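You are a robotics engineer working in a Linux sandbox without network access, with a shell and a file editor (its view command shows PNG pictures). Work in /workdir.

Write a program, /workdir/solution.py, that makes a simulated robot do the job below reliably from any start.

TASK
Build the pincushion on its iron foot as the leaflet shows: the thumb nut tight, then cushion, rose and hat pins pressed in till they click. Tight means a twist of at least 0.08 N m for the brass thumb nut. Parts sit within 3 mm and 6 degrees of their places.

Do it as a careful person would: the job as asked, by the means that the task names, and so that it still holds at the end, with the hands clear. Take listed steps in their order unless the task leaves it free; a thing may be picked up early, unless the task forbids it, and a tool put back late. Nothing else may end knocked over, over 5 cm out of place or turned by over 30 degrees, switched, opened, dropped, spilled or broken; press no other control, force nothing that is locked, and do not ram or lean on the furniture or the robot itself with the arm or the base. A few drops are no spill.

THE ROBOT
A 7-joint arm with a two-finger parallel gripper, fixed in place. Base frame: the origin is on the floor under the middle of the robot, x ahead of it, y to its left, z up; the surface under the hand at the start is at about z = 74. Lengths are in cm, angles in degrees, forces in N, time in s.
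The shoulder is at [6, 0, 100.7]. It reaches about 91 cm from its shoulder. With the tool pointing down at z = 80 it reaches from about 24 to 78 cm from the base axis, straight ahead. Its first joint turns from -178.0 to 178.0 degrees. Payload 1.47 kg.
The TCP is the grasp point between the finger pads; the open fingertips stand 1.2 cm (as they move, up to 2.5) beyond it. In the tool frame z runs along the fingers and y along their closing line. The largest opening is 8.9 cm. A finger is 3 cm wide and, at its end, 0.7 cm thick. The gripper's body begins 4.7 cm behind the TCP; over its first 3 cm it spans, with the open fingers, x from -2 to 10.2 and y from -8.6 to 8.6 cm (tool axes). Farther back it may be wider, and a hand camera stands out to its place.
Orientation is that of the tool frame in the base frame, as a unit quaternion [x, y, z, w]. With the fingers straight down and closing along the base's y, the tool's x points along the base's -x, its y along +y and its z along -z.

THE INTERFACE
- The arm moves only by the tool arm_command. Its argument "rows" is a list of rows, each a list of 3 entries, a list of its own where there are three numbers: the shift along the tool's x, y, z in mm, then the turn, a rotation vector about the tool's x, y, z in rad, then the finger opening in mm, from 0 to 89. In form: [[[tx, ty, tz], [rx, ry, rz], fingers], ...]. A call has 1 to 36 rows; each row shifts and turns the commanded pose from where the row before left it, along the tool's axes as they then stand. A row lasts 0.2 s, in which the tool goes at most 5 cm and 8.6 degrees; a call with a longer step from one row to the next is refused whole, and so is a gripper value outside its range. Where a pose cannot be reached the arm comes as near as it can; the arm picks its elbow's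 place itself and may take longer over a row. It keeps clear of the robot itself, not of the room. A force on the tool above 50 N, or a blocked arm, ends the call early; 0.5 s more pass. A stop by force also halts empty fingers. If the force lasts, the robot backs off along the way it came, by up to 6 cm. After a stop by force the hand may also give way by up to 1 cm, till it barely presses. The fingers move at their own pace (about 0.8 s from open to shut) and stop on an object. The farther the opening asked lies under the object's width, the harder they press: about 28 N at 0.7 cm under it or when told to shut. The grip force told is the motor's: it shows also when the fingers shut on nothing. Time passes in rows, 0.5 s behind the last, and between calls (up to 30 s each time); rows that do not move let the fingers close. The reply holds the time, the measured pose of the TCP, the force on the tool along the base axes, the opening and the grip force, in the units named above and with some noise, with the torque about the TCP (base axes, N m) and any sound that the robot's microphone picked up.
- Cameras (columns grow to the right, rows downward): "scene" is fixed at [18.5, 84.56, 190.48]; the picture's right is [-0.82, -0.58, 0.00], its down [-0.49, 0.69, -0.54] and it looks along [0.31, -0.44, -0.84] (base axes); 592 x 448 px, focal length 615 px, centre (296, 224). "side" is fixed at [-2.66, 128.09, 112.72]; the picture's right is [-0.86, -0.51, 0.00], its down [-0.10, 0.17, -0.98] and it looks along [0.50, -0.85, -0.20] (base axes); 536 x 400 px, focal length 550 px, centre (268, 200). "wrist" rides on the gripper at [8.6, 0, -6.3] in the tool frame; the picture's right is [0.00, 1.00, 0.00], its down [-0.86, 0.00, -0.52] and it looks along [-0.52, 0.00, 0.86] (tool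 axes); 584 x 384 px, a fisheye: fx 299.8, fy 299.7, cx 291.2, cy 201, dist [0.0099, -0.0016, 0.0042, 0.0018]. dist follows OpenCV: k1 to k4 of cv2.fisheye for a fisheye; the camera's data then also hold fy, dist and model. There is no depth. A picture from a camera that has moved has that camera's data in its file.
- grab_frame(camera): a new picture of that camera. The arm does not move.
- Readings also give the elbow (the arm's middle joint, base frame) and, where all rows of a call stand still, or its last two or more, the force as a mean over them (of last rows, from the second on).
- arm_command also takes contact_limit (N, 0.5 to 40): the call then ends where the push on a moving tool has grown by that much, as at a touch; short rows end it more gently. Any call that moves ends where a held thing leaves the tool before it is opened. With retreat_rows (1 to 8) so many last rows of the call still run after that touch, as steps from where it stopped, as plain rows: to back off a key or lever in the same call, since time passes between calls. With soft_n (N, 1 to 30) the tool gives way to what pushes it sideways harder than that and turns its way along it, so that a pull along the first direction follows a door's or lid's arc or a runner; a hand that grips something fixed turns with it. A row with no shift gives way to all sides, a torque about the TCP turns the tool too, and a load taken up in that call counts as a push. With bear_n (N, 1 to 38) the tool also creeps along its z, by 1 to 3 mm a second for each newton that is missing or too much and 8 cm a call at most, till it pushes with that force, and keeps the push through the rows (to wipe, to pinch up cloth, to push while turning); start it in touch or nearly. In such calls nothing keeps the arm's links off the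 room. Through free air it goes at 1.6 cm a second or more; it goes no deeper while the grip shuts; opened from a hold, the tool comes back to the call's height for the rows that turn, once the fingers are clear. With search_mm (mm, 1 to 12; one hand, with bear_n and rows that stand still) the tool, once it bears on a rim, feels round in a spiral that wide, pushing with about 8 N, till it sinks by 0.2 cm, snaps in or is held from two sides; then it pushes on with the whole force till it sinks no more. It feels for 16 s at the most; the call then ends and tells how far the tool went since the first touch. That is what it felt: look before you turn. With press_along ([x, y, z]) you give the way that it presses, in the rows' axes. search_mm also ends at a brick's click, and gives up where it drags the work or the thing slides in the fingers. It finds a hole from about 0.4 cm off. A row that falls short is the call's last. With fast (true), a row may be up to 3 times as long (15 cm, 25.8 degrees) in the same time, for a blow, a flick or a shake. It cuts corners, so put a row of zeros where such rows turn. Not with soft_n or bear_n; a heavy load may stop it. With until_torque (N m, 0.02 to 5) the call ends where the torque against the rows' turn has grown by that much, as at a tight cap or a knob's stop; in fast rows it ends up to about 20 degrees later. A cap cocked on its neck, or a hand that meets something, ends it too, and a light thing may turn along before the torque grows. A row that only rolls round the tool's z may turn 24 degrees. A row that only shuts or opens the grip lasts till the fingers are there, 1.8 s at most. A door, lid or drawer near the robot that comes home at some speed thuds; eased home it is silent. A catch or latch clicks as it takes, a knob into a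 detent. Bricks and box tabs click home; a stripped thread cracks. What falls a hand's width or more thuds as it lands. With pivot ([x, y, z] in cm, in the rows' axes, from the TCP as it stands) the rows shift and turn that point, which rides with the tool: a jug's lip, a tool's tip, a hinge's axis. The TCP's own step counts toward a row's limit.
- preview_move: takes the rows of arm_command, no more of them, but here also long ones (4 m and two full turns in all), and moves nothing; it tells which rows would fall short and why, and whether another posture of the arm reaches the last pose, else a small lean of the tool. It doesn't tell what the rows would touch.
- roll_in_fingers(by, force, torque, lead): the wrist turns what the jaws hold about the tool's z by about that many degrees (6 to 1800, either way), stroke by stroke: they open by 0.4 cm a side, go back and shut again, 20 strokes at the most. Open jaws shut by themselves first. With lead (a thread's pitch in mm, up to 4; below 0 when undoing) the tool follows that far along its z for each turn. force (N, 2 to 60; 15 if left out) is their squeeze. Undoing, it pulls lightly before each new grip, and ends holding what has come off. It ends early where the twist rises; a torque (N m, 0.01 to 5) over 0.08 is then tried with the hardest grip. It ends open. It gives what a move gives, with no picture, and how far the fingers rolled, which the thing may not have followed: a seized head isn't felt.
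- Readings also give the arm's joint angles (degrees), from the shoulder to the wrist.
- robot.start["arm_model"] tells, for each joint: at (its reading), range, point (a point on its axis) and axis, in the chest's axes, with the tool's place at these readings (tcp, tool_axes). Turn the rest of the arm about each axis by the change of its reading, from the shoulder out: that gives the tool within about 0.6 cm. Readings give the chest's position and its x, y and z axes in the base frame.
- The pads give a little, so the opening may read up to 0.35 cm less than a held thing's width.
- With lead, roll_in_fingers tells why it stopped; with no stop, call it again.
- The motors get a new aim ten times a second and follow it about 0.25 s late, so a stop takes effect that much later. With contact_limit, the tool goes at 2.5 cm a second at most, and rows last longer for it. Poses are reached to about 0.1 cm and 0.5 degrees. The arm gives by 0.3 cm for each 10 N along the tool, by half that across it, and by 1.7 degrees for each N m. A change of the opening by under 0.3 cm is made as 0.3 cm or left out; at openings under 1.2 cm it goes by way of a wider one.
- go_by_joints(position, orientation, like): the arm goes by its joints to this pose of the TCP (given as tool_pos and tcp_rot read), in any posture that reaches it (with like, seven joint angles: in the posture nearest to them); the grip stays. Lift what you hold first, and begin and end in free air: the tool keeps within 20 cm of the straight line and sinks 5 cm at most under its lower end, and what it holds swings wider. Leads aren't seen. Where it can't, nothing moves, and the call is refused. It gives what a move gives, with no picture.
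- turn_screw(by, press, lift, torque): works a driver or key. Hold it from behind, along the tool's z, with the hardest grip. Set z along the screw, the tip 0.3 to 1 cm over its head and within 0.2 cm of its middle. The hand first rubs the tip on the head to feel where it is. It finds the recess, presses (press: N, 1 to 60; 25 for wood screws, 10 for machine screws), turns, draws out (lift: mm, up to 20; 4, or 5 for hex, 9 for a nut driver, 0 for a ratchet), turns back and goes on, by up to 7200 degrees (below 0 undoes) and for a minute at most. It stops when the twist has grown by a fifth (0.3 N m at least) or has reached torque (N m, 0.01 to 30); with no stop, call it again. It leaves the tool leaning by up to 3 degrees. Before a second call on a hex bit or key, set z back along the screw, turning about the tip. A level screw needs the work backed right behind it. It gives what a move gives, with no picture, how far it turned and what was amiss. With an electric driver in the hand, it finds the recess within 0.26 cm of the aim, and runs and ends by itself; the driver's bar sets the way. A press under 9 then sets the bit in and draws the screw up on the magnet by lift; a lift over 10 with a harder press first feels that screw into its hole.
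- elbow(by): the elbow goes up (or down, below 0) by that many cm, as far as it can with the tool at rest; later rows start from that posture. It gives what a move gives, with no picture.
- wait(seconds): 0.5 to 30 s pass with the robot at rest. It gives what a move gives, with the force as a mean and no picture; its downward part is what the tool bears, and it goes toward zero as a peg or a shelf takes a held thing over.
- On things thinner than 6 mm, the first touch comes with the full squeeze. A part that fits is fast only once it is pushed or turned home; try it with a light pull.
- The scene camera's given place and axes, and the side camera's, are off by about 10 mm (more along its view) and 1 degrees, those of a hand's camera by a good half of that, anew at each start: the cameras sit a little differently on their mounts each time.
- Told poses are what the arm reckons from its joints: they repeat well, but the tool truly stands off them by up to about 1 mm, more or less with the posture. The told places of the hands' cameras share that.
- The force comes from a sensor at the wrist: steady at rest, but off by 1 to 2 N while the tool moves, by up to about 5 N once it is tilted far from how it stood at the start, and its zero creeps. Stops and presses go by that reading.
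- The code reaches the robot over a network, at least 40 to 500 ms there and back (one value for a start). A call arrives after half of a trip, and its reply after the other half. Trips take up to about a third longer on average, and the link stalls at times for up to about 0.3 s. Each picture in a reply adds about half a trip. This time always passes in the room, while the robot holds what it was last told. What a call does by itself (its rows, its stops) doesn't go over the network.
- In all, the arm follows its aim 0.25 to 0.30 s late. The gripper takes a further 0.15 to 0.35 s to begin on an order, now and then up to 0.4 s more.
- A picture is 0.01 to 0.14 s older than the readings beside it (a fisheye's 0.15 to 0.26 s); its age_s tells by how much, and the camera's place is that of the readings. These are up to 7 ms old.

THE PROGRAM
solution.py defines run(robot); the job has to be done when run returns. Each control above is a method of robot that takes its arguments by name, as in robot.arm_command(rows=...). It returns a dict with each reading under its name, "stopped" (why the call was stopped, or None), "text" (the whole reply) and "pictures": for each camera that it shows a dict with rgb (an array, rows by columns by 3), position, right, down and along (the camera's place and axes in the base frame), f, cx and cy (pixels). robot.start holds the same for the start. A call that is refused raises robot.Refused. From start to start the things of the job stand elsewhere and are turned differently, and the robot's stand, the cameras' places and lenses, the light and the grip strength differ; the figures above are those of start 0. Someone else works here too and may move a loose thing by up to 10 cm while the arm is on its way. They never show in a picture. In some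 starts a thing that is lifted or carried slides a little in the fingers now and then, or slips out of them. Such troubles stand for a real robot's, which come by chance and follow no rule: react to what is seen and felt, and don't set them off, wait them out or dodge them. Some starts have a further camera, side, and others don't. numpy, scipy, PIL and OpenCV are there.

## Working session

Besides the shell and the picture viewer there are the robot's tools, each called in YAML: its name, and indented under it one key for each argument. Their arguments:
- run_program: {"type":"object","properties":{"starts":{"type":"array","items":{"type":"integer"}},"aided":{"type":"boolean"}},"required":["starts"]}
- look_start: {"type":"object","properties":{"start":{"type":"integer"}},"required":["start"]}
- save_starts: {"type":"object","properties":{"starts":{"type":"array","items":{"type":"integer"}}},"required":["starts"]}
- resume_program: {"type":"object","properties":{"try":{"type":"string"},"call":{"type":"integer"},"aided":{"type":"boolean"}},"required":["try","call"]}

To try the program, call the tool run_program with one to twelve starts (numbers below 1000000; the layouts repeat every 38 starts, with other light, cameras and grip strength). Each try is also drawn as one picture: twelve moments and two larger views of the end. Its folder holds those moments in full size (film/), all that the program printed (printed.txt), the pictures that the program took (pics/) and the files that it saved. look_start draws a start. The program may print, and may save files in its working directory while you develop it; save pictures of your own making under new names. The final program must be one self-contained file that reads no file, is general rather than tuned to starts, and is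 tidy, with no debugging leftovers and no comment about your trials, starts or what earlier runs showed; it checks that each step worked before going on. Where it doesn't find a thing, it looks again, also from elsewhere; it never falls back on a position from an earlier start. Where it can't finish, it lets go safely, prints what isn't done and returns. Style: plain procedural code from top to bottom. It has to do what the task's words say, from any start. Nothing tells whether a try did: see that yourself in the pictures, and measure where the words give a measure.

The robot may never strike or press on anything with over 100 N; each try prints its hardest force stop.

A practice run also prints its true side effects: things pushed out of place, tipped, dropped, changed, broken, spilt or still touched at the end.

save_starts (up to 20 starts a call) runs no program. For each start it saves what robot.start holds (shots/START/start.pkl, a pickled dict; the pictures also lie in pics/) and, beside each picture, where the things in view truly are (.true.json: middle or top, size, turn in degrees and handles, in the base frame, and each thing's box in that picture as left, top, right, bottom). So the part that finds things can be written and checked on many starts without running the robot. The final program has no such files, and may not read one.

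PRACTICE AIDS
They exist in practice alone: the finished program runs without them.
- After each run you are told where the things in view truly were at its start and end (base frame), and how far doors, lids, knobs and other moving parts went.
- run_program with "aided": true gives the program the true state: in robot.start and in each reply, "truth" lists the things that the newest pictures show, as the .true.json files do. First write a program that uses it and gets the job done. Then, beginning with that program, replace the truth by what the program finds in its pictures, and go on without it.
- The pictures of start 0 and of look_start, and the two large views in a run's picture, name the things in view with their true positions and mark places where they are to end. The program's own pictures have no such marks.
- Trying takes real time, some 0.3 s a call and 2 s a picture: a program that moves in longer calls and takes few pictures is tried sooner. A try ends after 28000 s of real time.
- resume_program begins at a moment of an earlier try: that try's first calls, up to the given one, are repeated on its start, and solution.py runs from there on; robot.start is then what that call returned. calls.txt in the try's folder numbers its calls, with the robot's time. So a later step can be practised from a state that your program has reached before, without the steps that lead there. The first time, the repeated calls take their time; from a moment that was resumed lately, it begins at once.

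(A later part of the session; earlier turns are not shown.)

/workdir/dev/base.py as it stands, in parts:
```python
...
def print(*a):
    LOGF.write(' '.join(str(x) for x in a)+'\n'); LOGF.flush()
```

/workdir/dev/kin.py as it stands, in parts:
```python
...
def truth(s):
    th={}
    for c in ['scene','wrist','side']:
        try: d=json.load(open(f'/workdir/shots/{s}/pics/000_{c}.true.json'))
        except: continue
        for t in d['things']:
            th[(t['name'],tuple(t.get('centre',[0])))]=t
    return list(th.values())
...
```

```bash
cd /workdir; ls; ls dev runs; cat dev/base.py; cat solution.py | tail -80
```

```text
dev
pics
runs
shots
solution.py
start0
dev:
armm.py
base.py
cal0.py
kin.py
mont.py
pick0.py
show.sh

runs:
003_start9
004_start0
005_start0
006_start1
006_start2
007_start35
008_start35
009_start35
010_start35
011_start18
011_start21
011_start25
import numpy as np, cv2, pickle, time
from scipy.spatial.transform import Rotation as Rot

DOWN = np.diag([-1.0, 1.0, -1.0])
S = {}
def rz(d): return Rot.from_euler('z', d, degrees=True).as_matrix()
def ry(d): return Rot.from_euler('y', d, degrees=True).as_matrix()
def rx(d): return Rot.from_euler('x', d, degrees=True).as_matrix()
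def note(r):
    S['r'] = r
    S['p'] = np.array(r['tool_pos'], float)
    S['R'] = Rot.from_quat(r['tcp_rot']).as_matrix()
    S['q'] = np.array(r['joint angles'], float)
    return r
def forward(q):
    m = S['arm']
    q = np.atleast_2d(q)
    n = len(q)
    R = np.tile(np.eye(3), (n, 1, 1)); t = np.tile(S['chest'], (n, 1))
    points, axes = [], []
    for j in range(7):
        o, a = np.array(m['point'][j]), np.array(m['axis'][j]); a = a / np.linalg.norm(a)
        points.append(R @ o + t); axes.append(R @ a)
        R = R @ Rot.from_rotvec(np.radians(q[:, j] - m['at'][j])[:, None] * a).as_matrix()
        t = points[-1] - R @ o
    return R @ np.array(m['tcp']) + t, R @ np.array(m['tool_axes']).T, np.stack(points, 1), np.stack(axes, 1)
def inverse(p, R, seed=None, rounds=30):
    p = np.atleast_2d(p); R = R.reshape(-1, 3, 3); n = len(p)
    lim = np.array(S['arm']['range'])
    if seed is None:
        w = p - 24 * R[:, :, 2] - S['chest'] - S['arm']['point'][0]
        q = np.tile([0., 15, 0, 85, 0, 70, 0], (n, 1)); q[:, 0] = np.degrees(np.arctan2(w[:, 1], w[:, 0]))
        D = np.swapaxes(forward(q)[1], 1, 2) @ R
        q[:, 6] = np.degrees(np.arctan2(D[:, 1, 0] - D[:, 0, 1], D[:, 0, 0] + D[:, 1, 1]))
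    else:
        q = np.array(np.broadcast_to(seed, (n, 7)), float)
    for i in range(rounds):
        p1, R1, pts, axes = forward(q)
        e = np.hstack([p - p1, 25 * Rot.from_matrix(R @ np.swapaxes(R1, 1, 2)).as_rotvec()])
        J = np.concatenate([np.cross(axes, p1[:, None] - pts), 25 * axes], 2)
        w = np.array([1, 1, .3, 1, 1, 1, 1])[:, None]
        dq = (J * w) @ np.linalg.solve(np.swapaxes(J, 1, 2) @ (J * w) + 2 * np.eye(6), e[..., None])
        dq = np.degrees(dq[..., 0])
        q += dq / np.maximum(1, np.abs(dq).max(1, keepdims=True) / 25)
        q[:, :6] = np.clip(q[:, :6], lim[:6, 0] + 4, lim[:6, 1] - 4)
    q[:, 6] = (q[:, 6] + 180) % 360 - 180
    return q, (np.linalg.norm(e, axis=1) < .05) & (np.abs(q[:, 6]) < 170)
def rows_to(p0, R0, p1, R1, g, step=4.0, turn=8.0):
    rv = Rot.from_matrix(R0.T @ R1).as_rotvec()
    n = int(max(1, np.ceil(np.linalg.norm(p1 - p0) / step), np.ceil(np.degrees(np.linalg.norm(rv)) / turn)))
    rows = []
    R = R0
    for i in range(n):
        rows.append([(R.T @ (p1 - p0) / n * 10).tolist(), (rv / n).tolist(), float(g)])
        R = R @ Rot.from_rotvec(rv / n).as_matrix()
    return rows
def move(robot, p, R=None, g=None, step=4.0, still=0, **kw):
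    R = S['R'] if R is None else R
    if g is not None: S['g'] = g
    rows = rows_to(S['p'], S['R'], np.array(p, float), R, S['g'], step)
    rows += [[[0,0,0],[0,0,0],float(S['g'])]] * still
    for i in range(0, len(rows), 36):
        r = note(robot.arm_command(rows=rows[i:i+36], **kw))
        if r['stopped']: break
    return r
def begin(robot):
    note(robot.start); S['g']=89; S['arm']=robot.start['arm_model']; S['chest']=np.array(robot.start['chest position']); S['log']=[]
def goj(robot,p,R):
    q,ok=inverse(np.array(p,float),R)
    if not ok[0]: print('no ik',p,np.round(q)); return False
    try:
        r=note(robot.go_by_joints(position=[float(x) for x in p],orientation=Rot.from_matrix(R).as_quat().tolist(),like=q[0].tolist()))
    except robot.Refused as e:
        print('refused',e); return False
    print('goj',r['time_s'],np.round(p,1),np.round(q[0]),r['joint angles'],r['stopped'],np.round(S['p']-p,2))
    return True
def snap(robot,tag,cam='wrist'):
    r=robot.grab_frame(camera=cam); r['at']={k:v for k,v in S['r'].items() if k!='truth'}
    S['log'].append((tag,r))
    return r
def dump(): pickle.dump(S['log'],open('log.pkl','wb'))
def tip(w): return float(np.sqrt(5.5**2-(w/2-0.9)**2)-3.0)
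def say(tag,r):
    extra=[l for l in r['text'].split('\n') if l.split(':')[0] not in ('time_s','tool_pos','tcp_rot','contact_force','wrist_torque','width','finger_force','joint angles','elbow','chest position','chest axes',"joints allow a turn about the tool's z of")]
    print(tag,'t',r['time_s'],r['tool_pos'],'F',r['contact_force'],'T',r['wrist_torque'],'w',r['width'],r['finger_force'],'j7',r['joint angles'][6],r['stopped'],extra)
def stay(robot,n=2,g=None,**kw):
    if g is not None: S['g']=g
    return note(robot.arm_command(rows=[[[0,0,0],[0,0,0],float(S['g'])]]*n,**kw))
def tr(r,name): return [(t['centre'],t['yaw'],t['tilt']) for t in r['truth'] if t['name']==name]
LOGF=open('dbg.txt','w')
def print(*a):
    LOGF.write(' '.join(str(x) for x in a)+'\n'); LOGF.flush()
    q[:, 6] = (q[:, 6] + 180) % 360 - 180
    return q, (np.linalg.norm(e, axis=1) < .05) & (np.abs(q[:, 6]) < 170)
def rows_to(p0, R0, p1, R1, g, step=4.0, turn=8.0):
    rv = Rot.from_matrix(R0.T @ R1).as_rotvec()
    n = int(max(1, np.ceil(np.linalg.norm(p1 - p0) / step), np.ceil(np.degrees(np.linalg.norm(rv)) / turn)))
    rows = []
    R = R0
    for i in range(n):
        rows.append([(R.T @ (p1 - p0) / n * 10).tolist(), (rv / n).tolist(), float(g)])
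        R = R @ Rot.from_rotvec(rv / n).as_matrix()
    return rows
def move(robot, p, R=None, g=None, step=4.0, still=0, **kw):
    R = S['R'] if R is None else R
    if g is not None: S['g'] = g
    rows = rows_to(S['p'], S['R'], np.array(p, float), R, S['g'], step)
    rows += [[[0,0,0],[0,0,0],float(S['g'])]] * still
    for i in range(0, len(rows), 36):
        r = note(robot.arm_command(rows=rows[i:i+36], **kw))
        if r['stopped']: break
    return r
def begin(robot):
    note(robot.start); S['g']=89; S['arm']=robot.start['arm_model']; S['chest']=np.array(robot.start['chest position']); S['log']=[]
def goj(robot,p,R):
    q,ok=inverse(np.array(p,float),R)
    if not ok[0]: print('no ik',p,np.round(q)); return False
    try:
        r=note(robot.go_by_joints(position=[float(x) for x in p],orientation=Rot.from_matrix(R).as_quat().tolist(),like=q[0].tolist()))
    except robot.Refused as e:
        print('refused',e); return False
    print('goj',r['time_s'],np.round(p,1),np.round(q[0]),r['joint angles'],r['stopped'],np.round(S['p']-p,2))
    return True
def snap(robot,tag,cam='wrist'):
    r=robot.grab_frame(camera=cam); r['at']={k:v for k,v in S['r'].items() if k!='truth'}
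    S['log'].append((tag,r))
    return r
def dump(): pickle.dump(S['log'],open('log.pkl','wb'))
def tip(w): return float(np.sqrt(5.5**2-(w/2-0.9)**2)-3.0)
def say(tag,r):
    extra=[l for l in r['text'].split('\n') if l.split(':')[0] not in ('time_s','tool_pos','tcp_rot','contact_force','wrist_torque','width','finger_force','joint angles','elbow','chest position','chest axes',"joints allow a turn about the tool's z of")]
    print(tag,'t',r['time_s'],r['tool_pos'],'F',r['contact_force'],'T',r['wrist_torque'],'w',r['width'],r['finger_force'],'j7',r['joint angles'][6],r['stopped'],extra)
def stay(robot,n=2,g=None,**kw):
    if g is not None: S['g']=g
    return note(robot.arm_command(rows=[[[0,0,0],[0,0,0],float(S['g'])]]*n,**kw))
def tr(r,name): return [(t['centre'],t['yaw'],t['tilt']) for t in r['truth'] if t['name']==name]
LOGF=open('dbg.txt','w')
def print(*a):
    LOGF.write(' '.join(str(x) for x in a)+'\n'); LOGF.flush()
ARM={'at': [77.15, -42.61, -57.79, 110.5, -35.08, 94.55, -155.51], 'range': [[-175.0, 175.0], [-116.0, 118.0], [-175.0, 175.0], [-3.0, 181.0], [-175.0, 175.0], [-95.0, 178.0], [-175.0, 175.0]], 'point': [[6.0, 0.0, 0.0], [6.0, 0.0, 0.0], [1.59, -19.34, 21.56], [6.38, -18.32, 23.46], [38.83, -8.43, 32.53], [38.83, -8.43, 32.53], [45.75, -5.28, 22.84]], 'axis': [[0.0, 0.0, 1.0], [-0.975, 0.2223, 0.0], [-0.1505, -0.66, 0.736], [-0.3813, 0.7256, 0.5728], [0.9071, 0.4132, 0.0803], [-0.4145, 0.91, -0.0002], [0.001, 0.0002, -1.0]], 'slides': [False, False, False, False, False, False, False], 'tcp': [45.77, -5.27, 7.86], 'tool_axes': [[-1.0, 0.0, -0.001], [0.0, 1.0, 0.0002], [0.001, 0.0002, -1.0]]}
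def pick(robot,name,c,w,bite,yaw,h,sq=8):
    for k in range(3):
        Rg=rz(yaw)@DOWN
        goj(robot,[c[0],c[1],99],Rg)
        z=c[2]+h/2-bite+tip(w)
        move(robot,[c[0],c[1],z+5],Rg,g=w*10+16,still=3); t=tr(snap(robot,name+' hover'),name)
        c2=min([np.array(x[0]) for x in t],key=lambda x:np.linalg.norm(x-c)) if t else c
        if np.linalg.norm(c2-c)<.3: break
        c=c2; move(robot,S['p']*[1,1,0]+[0,0,99])
    say('down',move(robot,[c[0],c[1],z],Rg,step=1,still=2,contact_limit=5))
    say('grip',stay(robot,1,g=max(0,w*10-sq))); say('grip',stay(robot,2))
    move(robot,[c[0],c[1],z+3],Rg,step=1)
    move(robot,[c[0],c[1],99],Rg)
    return z-(c[2]-h/2)
def run(robot):
    begin(robot)
    name='ivory paper rose'
    c=np.array(tr(robot.start,name)[0][0]); print(c)
    base=c[2]-1.1
    for yaw,bite,sq in [(60,1.1,22),(80,1.1,22),(100,1.1,22),(120,1.1,22),(140,1.1,22),(160,1.1,22),(40,1.6,22),(60,1.6,22),(80,1.6,22),(100,1.6,22),(120,0.7,22),(140,0.7,22)]:
        Rg=rz(yaw)@DOWN
        z=base+2.2-bite+tip(2.9)
        if yaw==60 and bite==1.1: goj(robot,[c[0],c[1],92],Rg)
        move(robot,[c[0],c[1],z+4],Rg,g=44,still=2); t=tr(snap(robot,name+' hover'),name); print('==',yaw,bite,t)
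        c=np.array(t[0][0])
        if t[0][2]>10: break
        move(robot,[c[0],c[1],z],Rg,step=1,still=1,contact_limit=5)
        say('grip',stay(robot,1,g=sq)); say('grip',stay(robot,1))
        say('lift',move(robot,[c[0],c[1],z+1.5],Rg,step=.5,still=2)); print(tr(snap(robot,name+' held'),name))
        say('set',move(robot,[c[0],c[1],z-.5],Rg,step=.1,contact_limit=1.5))
        stay(robot,1,g=44)
    dump()
```

```bash
cd /workdir; cat dev/cal0.py; cat dev/kin.py; cat dev/mont.py; cat dev/show.sh; cat shots/0/pics/000_scene.true.json | head -150
```

```text
import sys; sys.path.insert(0,'/workdir/dev')
import numpy as np, cv2, pickle
from scipy.spatial.transform import Rotation as Rot
from PIL import Image
def rz(d): return Rot.from_euler('z', d, degrees=True).as_matrix()
M0=np.array([[0,1,0],[-0.8559,0,-0.5171],[-0.5171,0,0.8559]]).T
def mk(r):
    p=r['pictures']['wrist']; at=r['at']
    C=np.array([p['right'],p['down'],p['along']]).T
    R=C@M0.T
    return dict(pic=p,rgb=p['rgb'],R=R,cam=np.array(p['position']),p=np.array(at['tool_pos']),w=at['width'],truth=r.get('truth'))
def views_of(path):
    log=pickle.load(open(path,'rb'))
    V=[dict(mk(r),tag=t) for t,r in log]
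    off=np.median([v['R'].T@(v['cam']-v['p']) for v in V],0)
    for v in V: v['p']=v['cam']-v['R']@off
    return V
def project(v,X,m):
    pos=v['p']+v['R']@m[:3]; C=v['R']@Rot.from_rotvec(m[3:6]).as_matrix()@M0
    Y=(X-pos)@C; p=v['pic']
    r=np.hypot(Y[...,0],Y[...,1])+1e-9; th=np.arctan2(r,Y[...,2]); k=p['dist']; t2=th*th
    d=th*(1+t2*(k[0]+t2*(k[1]+t2*(k[2]+t2*k[3]))))/r
    return np.stack([Y[...,0]*d*p['f']+p['cx'],Y[...,1]*d*p['fy']+p['cy']],-1)
def sample(img,uv):
    uv=uv.astype(np.float32); s=uv.shape[:-1]
    o=cv2.remap(img,uv.reshape(-1,s[-1],2),None,cv2.INTER_LINEAR,borderMode=cv2.BORDER_REPLICATE)
    return o.reshape(s+img.shape[2:])
def board_pts(b):
    hx,hy=12.5-b[4],28-b[4]
    P=[];N=[]
    for s in (-1,1):
        for y in np.arange(-26.5,26.6,0.5): P.append([s*hx,y,0]);N.append([s,0,0])
        for x in np.arange(-11,11.1,0.5): P.append([x,s*hy,0]);N.append([0,s,0])
    R=rz(b[3]); P=np.array(P);N=np.array(N,float)
    return P@R.T+b[:3],N@R.T
def calibrate(V,F,verbose=False):
    x=np.r_[8.6,0,-6.3,0,0,0,F[0],F[1],75.1,0,0.6]; x0=x.copy()
    sig=np.r_[.5,.5,.5,.01,.01,.01,3,3,1,3,.1]
    for v in V:
        L=np.log(cv2.GaussianBlur(v['rgb'].astype(np.float32),(0,0),.7)+10)
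        v['g']=L[...,1]
    for it,Lp in enumerate([14,12,8,6,4,3,2,2,2,2]):
        A=[];b=[];W=[];idx=[]
        for k,v in enumerate(V):
            def uv(x): return project(v,board_pts(x[6:])[0],x)
            P,N=board_pts(x[6:]); u=uv(x)
            T=np.cross([0,0,1.],N)
            t=project(v,P+.01*T,x)-u; n=np.stack([t[:,1],-t[:,0]],1); n/=np.linalg.norm(n,axis=1,keepdims=True)
            n*=np.sign(((project(v,P+.01*N,x)-u)*n).sum(1))[:,None]
            s=np.arange(-Lp-1,Lp+1.1,.5)
            pr=sum(sample(v['g'],u[:,None]+s[None,:,None]*n[:,None]+o*np.stack([-n[:,1],n[:,0]],1)[:,None]) for o in (-1.5,0,1.5))/3
            d=pr[:,2:]-pr[:,:-2]; j=d[:,1:-1].argmax(1)+1; i=np.arange(len(d))
            dd=d[i,j]; sub=.5*(d[i,j-1]-d[i,j+1])/np.minimum(d[i,j-1]-2*dd+d[i,j+1],-1e-6)
            off=s[j+1]+.5*np.clip(sub,-1,1)
            ok=(u[:,0]>8)&(u[:,0]<576)&(u[:,1]>8)&(u[:,1]<376)&(dd>.03)&(pr.min(1)>3.9)
            J=np.stack([((uv(x+np.eye(11)[q]*1e-4)-u)*n).sum(1)/1e-4 for q in range(11)],1)
            A.append(J[ok]);b.append(off[ok]);idx+=[k]*ok.sum()
        A=np.vstack(A);b=np.concatenate(b); dx=np.zeros(11)
        for c in (Lp,Lp*.6,Lp*.4):
            w=np.clip(1-((b-A@dx)/max(c,1))**2,0,1)**2
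            dx=np.linalg.solve(A.T@(A*w[:,None])+np.diag(1/sig**2),A.T@(w*b)+(x0-x)/sig**2)
        x=x+dx
    res=b-A@dx; idx=np.array(idx)
    if verbose: print([round(float(np.sqrt(np.mean(res[(idx==k)&(w>0)]**2))),2) for k in range(len(V))],len(b),(w>0).sum())
    return x
if __name__=='__main__':
    np.set_printoptions(precision=3,suppress=True,linewidth=150)
    for s,F in ((1,(59.5,23)),(2,(59.5,8))):
        V=[v for v in views_of(f'/workdir/runs/006_start{s}/log.pkl') if v['tag']=='cal']
        print(calibrate(V,F,True)); print(calibrate(V[:4],F,True))
import numpy as np, pickle, json
from scipy.spatial.transform import Rotation as Rot
def truth(s):
    th={}
    for c in ['scene','wrist','side']:
        try: d=json.load(open(f'/workdir/shots/{s}/pics/000_{c}.true.json'))
        except: continue
        for t in d['things']:
            th[(t['name'],tuple(t.get('centre',[0])))]=t
    return list(th.values())
def start(s): return pickle.load(open(f'/workdir/shots/{s}/start.pkl','rb'))
import sys
from PIL import Image
def mont(files,out,cols=3,scale=1.0,crop=None):
    ims=[Image.open(f).convert('RGB') for f in files]
    if crop: ims=[i.crop(crop) for i in ims]
    ims=[i.resize((int(i.width*scale),int(i.height*scale)),Image.BICUBIC) for i in ims]
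    w=max(i.width for i in ims);h=max(i.height for i in ims)
    W=Image.new('RGB',(w*min(cols,len(ims)),h*((len(ims)+cols-1)//cols)))
    for k,i in enumerate(ims): W.paste(i,(w*(k%cols),h*(k//cols)))
    W.save(out)
if __name__=='__main__':
    mont(sys.argv[4:],sys.argv[1],int(sys.argv[2]),float(sys.argv[3]))
grep -vE '^(goj|down|open|over| after)' $1/dbg.txt | sed 's/stopped in row \([0-9]*\): the force on the tool changed by as much as was asked; the commanded pose now lies on the row.s line, as far along as the tool got/TOUCH\1/g' | cut -c1-600
{"time_s": 0.0, "things": [{"name": "lace bobbin", "centre": [61.4, 42.5, 77.3], "size": [4.6, 4.4, 4.4], "yaw": -100.0, "tilt": 0, "foot_top_z": [75.1, 79.5], "box": [228, 255, 252, 283]}, {"name": "pearl collar", "centre": [55.1, 48.5, 75.7], "size": [3.0, 2.9, 1.2], "yaw": 18.0, "tilt": 0, "foot_top_z": [75.1, 76.3], "box": [240, 302, 254, 317]}, {"name": "green ribbon bobbin", "centre": [71.8, 25.5, 76.6], "size": [3.6, 3.4, 3.0], "yaw": -177.0, "tilt": 0, "foot_top_z": [75.1, 78.1], "box": [242, 184, 258, 204]}, {"name": "tart tin", "centre": [68.8, 17.4, 75.7], "size": [5.9, 5.9, 1.2], "yaw": -7.0, "tilt": 0, "foot_top_z": [75.1, 76.3], "box": [269, 167, 294, 190]}, {"name": "brass thumb nut", "centre": [73.2, 9.7, 75.0], "size": [2.5, 2.5, 2.1], "yaw": 106.0, "tilt": 0, "foot_top_z": [74.0, 76.1], "box": [281, 145, 291, 157]}, {"name": "velvet cushion", "centre": [64.9, -2.6, 75.9], "size": [5.8, 5.8, 3.8], "yaw": 142.0, "tilt": 1, "foot_top_z": [74.0, 77.9], "box": [330, 119, 354, 145]}, {"name": "ivory paper rose", "centre": [47.3, 51.9, 76.2], "size": [3.0, 3.3, 2.2], "yaw": 146.0, "tilt": 0, "foot_top_z": [75.1, 77.3], "box": [260, 335, 275, 349]}, {"name": "pearl hat pin", "centre": [54.0, 8.5, 78.4], "size": [1.4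, 1.4, 6.0], "yaw": -90.0, "tilt": 0, "foot_top_z": [75.4, 81.4], "box": [354, 168, 360, 182]}, {"name": "pearl hat pin", "centre": [54.0, 3.7, 78.4], "size": [1.4, 1.4, 6.0], "yaw": -90.0, "tilt": 0, "foot_top_z": [75.4, 81.4], "box": [365, 154, 371, 169]}, {"name": "cream t-shirt", "centre": [59.3, -34.1, 77.2], "corners": [[49.2, -29.0, 74.4], [64.0, -45.8, 74.8], [69.2, -38.5, 74.2], [52.2, -24.1, 74.4]], "top_z": 85.1, "own_corners": [[51.4, -34.5, 74.1], [58.6, -33.7, 74.1], [64.2, -43.9, 74.1], [53.8, -26.4, 74.1]], "lies_open": 0.21, "neck": [67.7, -36.3, 74.5], "box": [394, 37, 456, 106]}]}
```

View /workdir/start0/pics/000_scene.png

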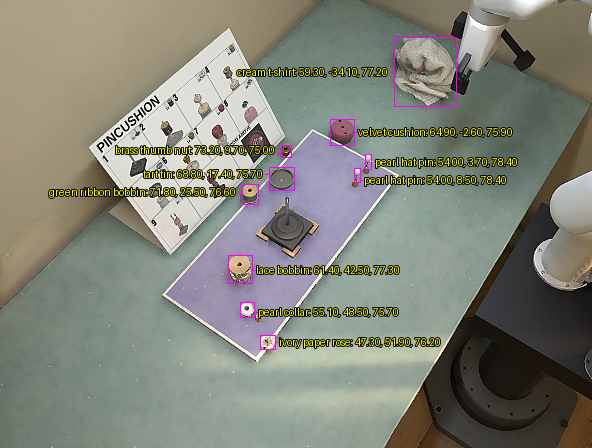

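```bash
cd /workdir; ls runs/006_start1 runs/006_start1/pics | head -70; python3 dev/mont.py /tmp/a.png 3 1 $(ls runs/006_start1/pics/*wrist.png | head -12)
```

```text
runs/006_start1:
calls.txt
film
film.png
log.pkl
pics
printed.txt
solution.py

runs/006_start1/pics:
000_scene.json
000_scene.png
000_side.json
000_side.png
000_wrist.json
000_wrist.png
005_wrist.json
005_wrist.png
008_wrist.json
008_wrist.png
012_wrist.json
012_wrist.png
016_wrist.json
016_wrist.png
019_wrist.json
019_wrist.png
023_wrist.json
023_wrist.png
027_wrist.json
027_wrist.png
032_wrist.json
032_wrist.png
037_wrist.json
037_wrist.png
042_wrist.json
042_wrist.png
047_wrist.json
047_wrist.png
052_wrist.json
052_wrist.png
057_wrist.json
057_wrist.png
062_wrist.json
062_wrist.png
067_wrist.json
067_wrist.png
072_wrist.json
072_wrist.png
077_wrist.json
077_wrist.png
082_wrist.json
082_wrist.png
087_wrist.json
087_wrist.png
092_wrist.json
092_wrist.png
097_wrist.json
097_wrist.png
101_wrist.json
101_wrist.png
106_wrist.json
106_wrist.png
111_wrist.json
111_wrist.png
116_wrist.json
116_wrist.png
121_wrist.json
121_wrist.png
126_wrist.json
126_wrist.png
```

View /tmp/a.png

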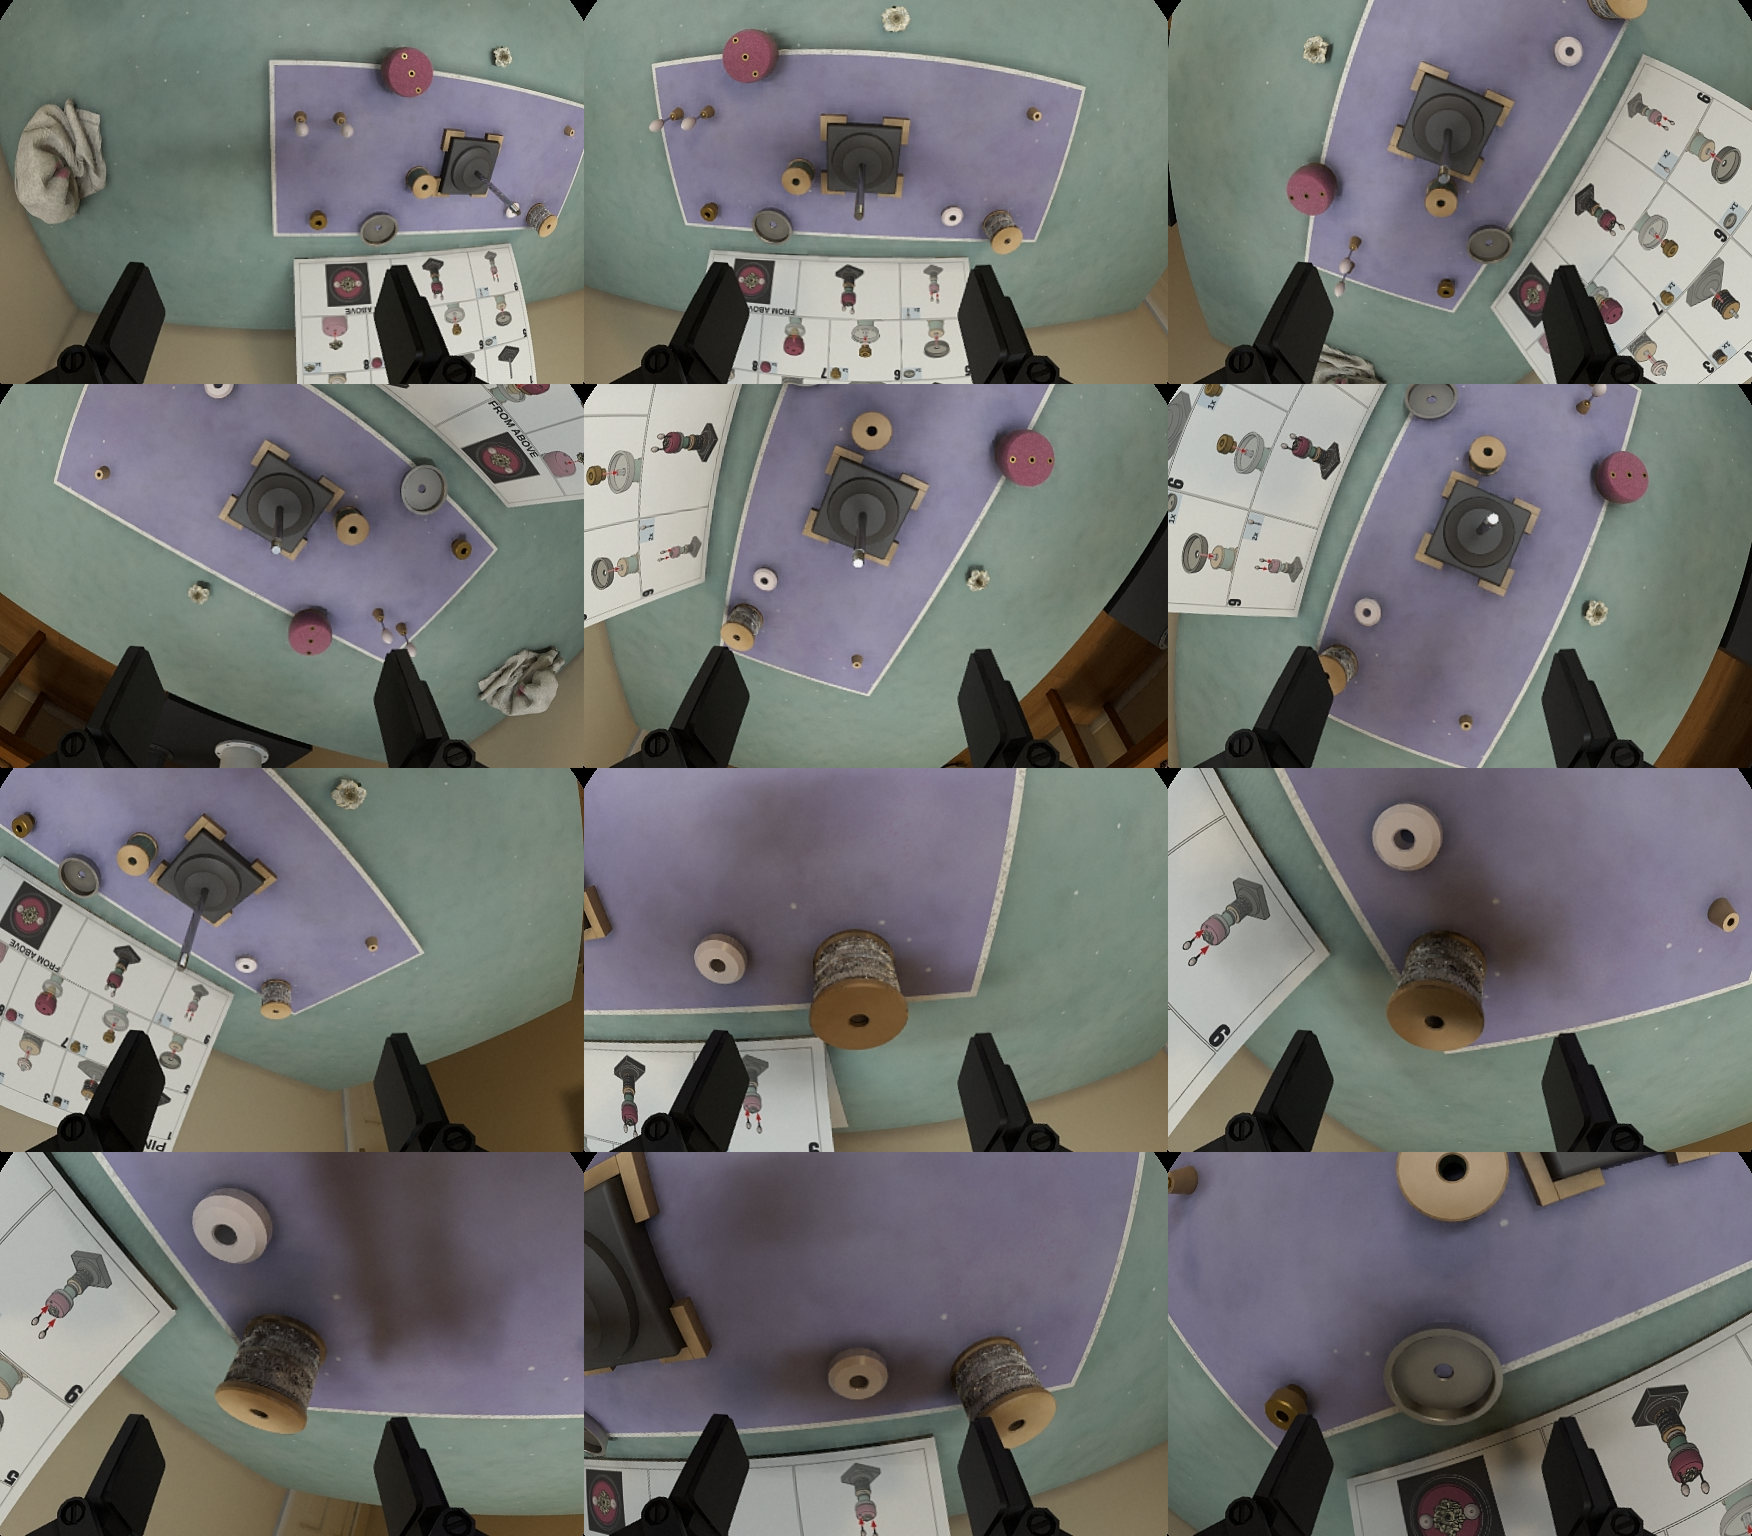

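```bash
cd /workdir; cat > /tmp/l.py <<'E'
import sys; sys.path.insert(0,'dev')
from kin import *
short={'lace bobbin':'L','pearl collar':'C','green ribbon bobbin':'G','tart tin':'T','brass thumb nut':'N','velvet cushion':'V','ivory paper rose':'R'}
for s in range(38):
    T=truth(s); pins=sorted([t['centre'] for t in T if 'pin' in t['name']],key=lambda c:-c[1])
    F=np.array(pins[0][:2])+[5.5,19.5]
    o=f'{s:2d} F{F[0]:.1f},{F[1]:.0f} '
    for n,k in short.items():
        t=[t for t in T if t['name']==n]
        if not t: o+=f'{k} ? '; continue
        t=t[0]; c=np.array(t['centre']); 
        o+=f"{k}({c[0]-F[0]:.0f},{c[1]-F[1]:.0f}"+(f" t{t['tilt']} z{c[2]:.1f}" if t['tilt']>4 else '')+(f" r{np.hypot(c[0]-6,c[1]):.0f}" if np.hypot(c[0]-6,c[1])>70 else '')+") "
    print(o)
E
python3 /tmp/l.py
```

```text
 0 F59.5,28 L(2,14) C(-4,20) G(12,-2 r71) T(9,-11) N(14,-18) V(5,-31) R(-12,24) 
 1 F59.5,23 L(9,20 r76) C(8,12 r71) G(2,-8) T(11,-12) N(9,-22) V(-12,-12) R(-16,3) 
 2 F59.5,8 L(9,12) C(9,25 r71) G(1,19) T(11,-14) N(16,-22 t180 z75.0 r71) V(2,-33) R(-9,24) 
 3 F59.5,18 L(-6,11) C(10,13 r71) G(-1,30 t22 z76.0 r71) T(6,-12) N(6,-18) V(12,-28 t26 z76.7) R(-12,0) 
 4 F64.5,13 L(-3,30 t22 z76.9) C(3,24 r72) G(-4,19) T(4,-16) N(12,-18 r71) V(8,-30 t19 z76.6) R(-10,14) 
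 5 F59.5,8 L(4,32 t90 z76.2) C(11,19 r70) G(3,17) T(4,-13) N(12,-13) V(11,-27) R(-14,8 t38 z74.9) 
 6 F59.5,23 L(-3,27 r71) C(8,20 r75) G(1,14) T(4,-10) N(4,-20) V(-8,-11) R(-14,24) 
 7 F59.5,23 L(-1,30 r75) C(-5,14) G(-6,8) T(6,-12) N(12,-20) V(8,-28) R(-16,7) 
 8 F59.5,13 L(-5,27) C(1,23) G(-4,14) T(9,-14) N(6,-20) V(8,-29 t26 z76.7) R(-15,13) 
 9 F59.5,-2 L(15,6 t58 z77.0) C(10,-5) G(-3,14) T(8,-14) N(10,-21) V(-5,-12) R(-14,19 t39 z74.9) 
10 F64.5,18 L(8,1) C(8,-6) G(12,18 r80) T(6,-19) N(12,-10 r71) V(10,-29 t27 z76.8) R(-12,-1) 
11 F64.5,8 L(9,0) C(-3,20) G(-2,32 t90 z75.7) T(6,-12) N(6,-20) V(-10,-10) R(-8,12) 
12 F59.5,13 L(10,24 r73) C(8,7) G(14,4 t25 z76.1) T(7,-11) N(5,-19) V(-13,-11 t28 z76.8) R(-8,5) 
13 F59.5,13 L(10,10) C(-1,16) G(-4,30 t22 z76.0) T(6,-10) N(11,-18) V(-12,-11) R(-12,-2) 
14 F59.5,13 L(6,27 r72) C(8,21 r70) G(-4,27) T(5,-19) N(14,-15) V(-9,-11) R(-10,2) 
15 F59.5,-2 L(6,20) C(13,14 t41 z75.2) G(12,7) T(6,-12) N(5,-18) V(-4,-11) R(-9,3) 
16 F59.5,23 L(-6,27) C(-6,-9) G(5,26 r77) T(6,-14) N(14,-17 t70 z75.2) V(6,-25) R(-14,14 t34 z75.0) 
17 F59.5,13 L(2,12) C(12,2) G(-3,27) T(4,-14) N(11,-19) V(-14,-11 t19 z76.6) R(-11,13) 
18 F59.5,8 L(8,27 r70) C(6,8) G(12,12) T(7,-13) N(6,-20) V(-5,-12) R(-17,5) 
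19 F64.5,23 L(-3,23 r72) C(-1,13) G(10,-4 r71) T(4,-10) N(14,-19 r72) V(9,-26) R(-14,15) 
20 F59.5,18 L(1,17) C(9,2) G(6,8) T(6,-12) N(14,-12 t90 z75.2) V(2,-23) R(-11,16) 
21 F59.5,8 L(10,5) C(4,21) G(9,-4) T(6,-12) N(10,-20) V(3,-27) R(-16,12) 
22 F59.5,-2 L(9,23) C(-4,25) G(9,2) T(11,-13) N(16,-20 t180 z75.0 r73) V(2,-18) R(-17,16) 
23 F59.5,28 L(-6,-9) C(8,2) G(-5,16) T(10,-10) N(14,-20 t7 z75.1) V(6,-24) R(-17,6) 
24 F96.0,31 L(-20,-12 r72) C(-29,0) G(-28,7 t29 z76.1 r72) T(-26,-35) N(-26,-43) V(-25,-53) R(-49,-26) 
25 F59.5,28 L(8,16 r75) C(10,24 r82) G(8,-0) T(5,-12) N(10,-19) V(3,-20) R(-15,-5) 
26 F64.5,13 L(0,11) C(6,15 r70) G(10,4 r71) T(6,-12) N(12,-18 r70) V(4,-31) R(-12,-1) 
27 F59.5,18 L(3,33 t90 z76.2 r76) C(8,6) G(11,14 r72) T(5,-22) N(12,-19) V(-5,-12) R(-14,3 t39 z74.9) 
28 F59.5,23 L(5,26 r76) C(9,13 r72) G(8,2) T(9,-15) N(6,-20) V(-9,-11) R(-12,2) 
29 F59.5,-2 L(-1,18) C(3,29 t32 z75.1) G(12,20) T(6,-12) N(14,-15 t6 z75.1) V(4,-27) R(-16,6) 
30 F59.5,13 L(2,11) C(7,25 r72) G(-0,20) T(9,-13) N(6,-22) V(5,-29 t26 z76.7) R(-12,19) 
31 F64.5,18 L(10,20 r78) C(3,15) G(11,-1 r72) T(6,-12) N(9,-22) V(2,-22) R(-17,23) 
32 F64.5,28 L(11,-2 r74) C(8,16 r80) G(-5,19 r71) T(10,-12 r70) N(8,-21) V(-5,-12) R(-12,-3) 
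33 F59.5,23 L(-6,11) C(-3,20) G(14,-0 t25 z76.1 r71) T(11,-11) N(9,-19) V(-5,-12) R(-11,3) 
34 F59.5,18 L(5,21 r71) C(-4,26) G(11,12 r71) T(6,-12) N(8,-19) V(-14,-11 t23 z76.7) R(-17,-4 t158 z75.0) 
35 F59.5,-2 L(10,16) C(12,-5) G(-2,26) T(6,-12) N(10,-21) V(-4,-11) R(-10,2) 
36 F64.5,8 L(12,-2 r71) C(8,22 r73) G(2,32 t90 z75.7 r73) T(11,-13) N(14,-20 t70 z75.2 r73) V(-9,-11) R(-11,4) 
37 F59.5,8 L(9,8) C(0,25) G(-0,8) T(9,-11) N(12,-20) V(4,-30 t18 z76.5) R(-9,9) 
```

```bash
cd /workdir; cat > /tmp/l.py <<'E'
import sys; sys.path.insert(0,'dev')
from kin import *
names=set()
for s in range(38):
    T=truth(s); pins=sorted([t['centre'] for t in T if 'pin' in t['name']],key=lambda c:-c[1])
    F=np.array(pins[0][:2])+[5.5,19.5]
    o=f'{s} '
    for t in T:
        names.add(t['name'])
        if 'shirt' in t['name']:
            c=np.array(t['corners']); o+=f"shirt x{c[:,0].min()-F[0]:.0f}..{c[:,0].max()-F[0]:.0f} y{c[:,1].min()-F[1]:.0f}..{c[:,1].max()-F[1]:.0f} z{t['top_z']} "
        elif 'leaf' in t['name'] : o+=f"leaf {np.round(np.array(t['centre'])[:2]-F,1)} {t['yaw']} "
    print(o)
print(names)
E
python3 /tmp/l.py; cat runs/006_start1/printed.txt | tail -5 | cut -c1-1500; ls pics
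```

```text
0 shirt x-10..10 y-74..-52 z85.1 
1 
2 
3 
4 
5 
6 
7 
8 
9 
10 
11 
12 
13 
14 
15 
16 
17 
18 
19 
20 shirt x-10..10 y-74..-52 z85.1 
21 
22 
23 
24 leaf [ -5.5 -19.5] -90.0 
25 
26 
27 
28 
29 
30 
31 
32 
33 
34 shirt x-10..10 y-74..-52 z85.1 
35 
36 
37 
{'green ribbon bobbin', 'iron foot', 'pearl collar', 'velvet cushion', 'ivory paper rose', 'pincushion leaflet', 'cream t-shirt', 'lace bobbin', 'tart tin', 'brass thumb nut', 'pearl hat pin', 'lilac project board'}
rod [20.9, 23.6, 2.8, 93.4, -1.3, 63.0, -144.2] None [ 0.   -0.04  0.04]
goj 203.9 [59.5 23.  99. ] [ 23.  21.   0.  85.  -0.  73. 145.] [24.2, 21.6, -1.2, 85.1, 0.7, 73.4, 144.5] None [ 0.06  0.01 -0.02]
rod [24.3, 23.7, -1.3, 93.3, 0.8, 63.1, 144.4] None [-0.02  0.02  0.  ]
goj 208.2 [56.7 21.8 99. ] [ 23.  -3.  -0. 128.  -0.  24. 145.] [25.0, -2.4, -1.7, 127.9, -0.3, 24.6, 145.2] None [0.03 0.01 0.01]
rod [24.7, 5.1, -1.3, 133.7, 0.6, 11.0, 144.6] None [-0.02  0.01 -0.05]
```

```bash
cd /workdir; python3 dev/mont.py /tmp/a.png 2 1.6 shots/9/pics/000_side.png shots/2/pics/000_scene.png shots/36/pics/000_scene.png shots/22/pics/000_wrist.png 2>&1 || ls shots/9/pics
```

```text
(no output)
```

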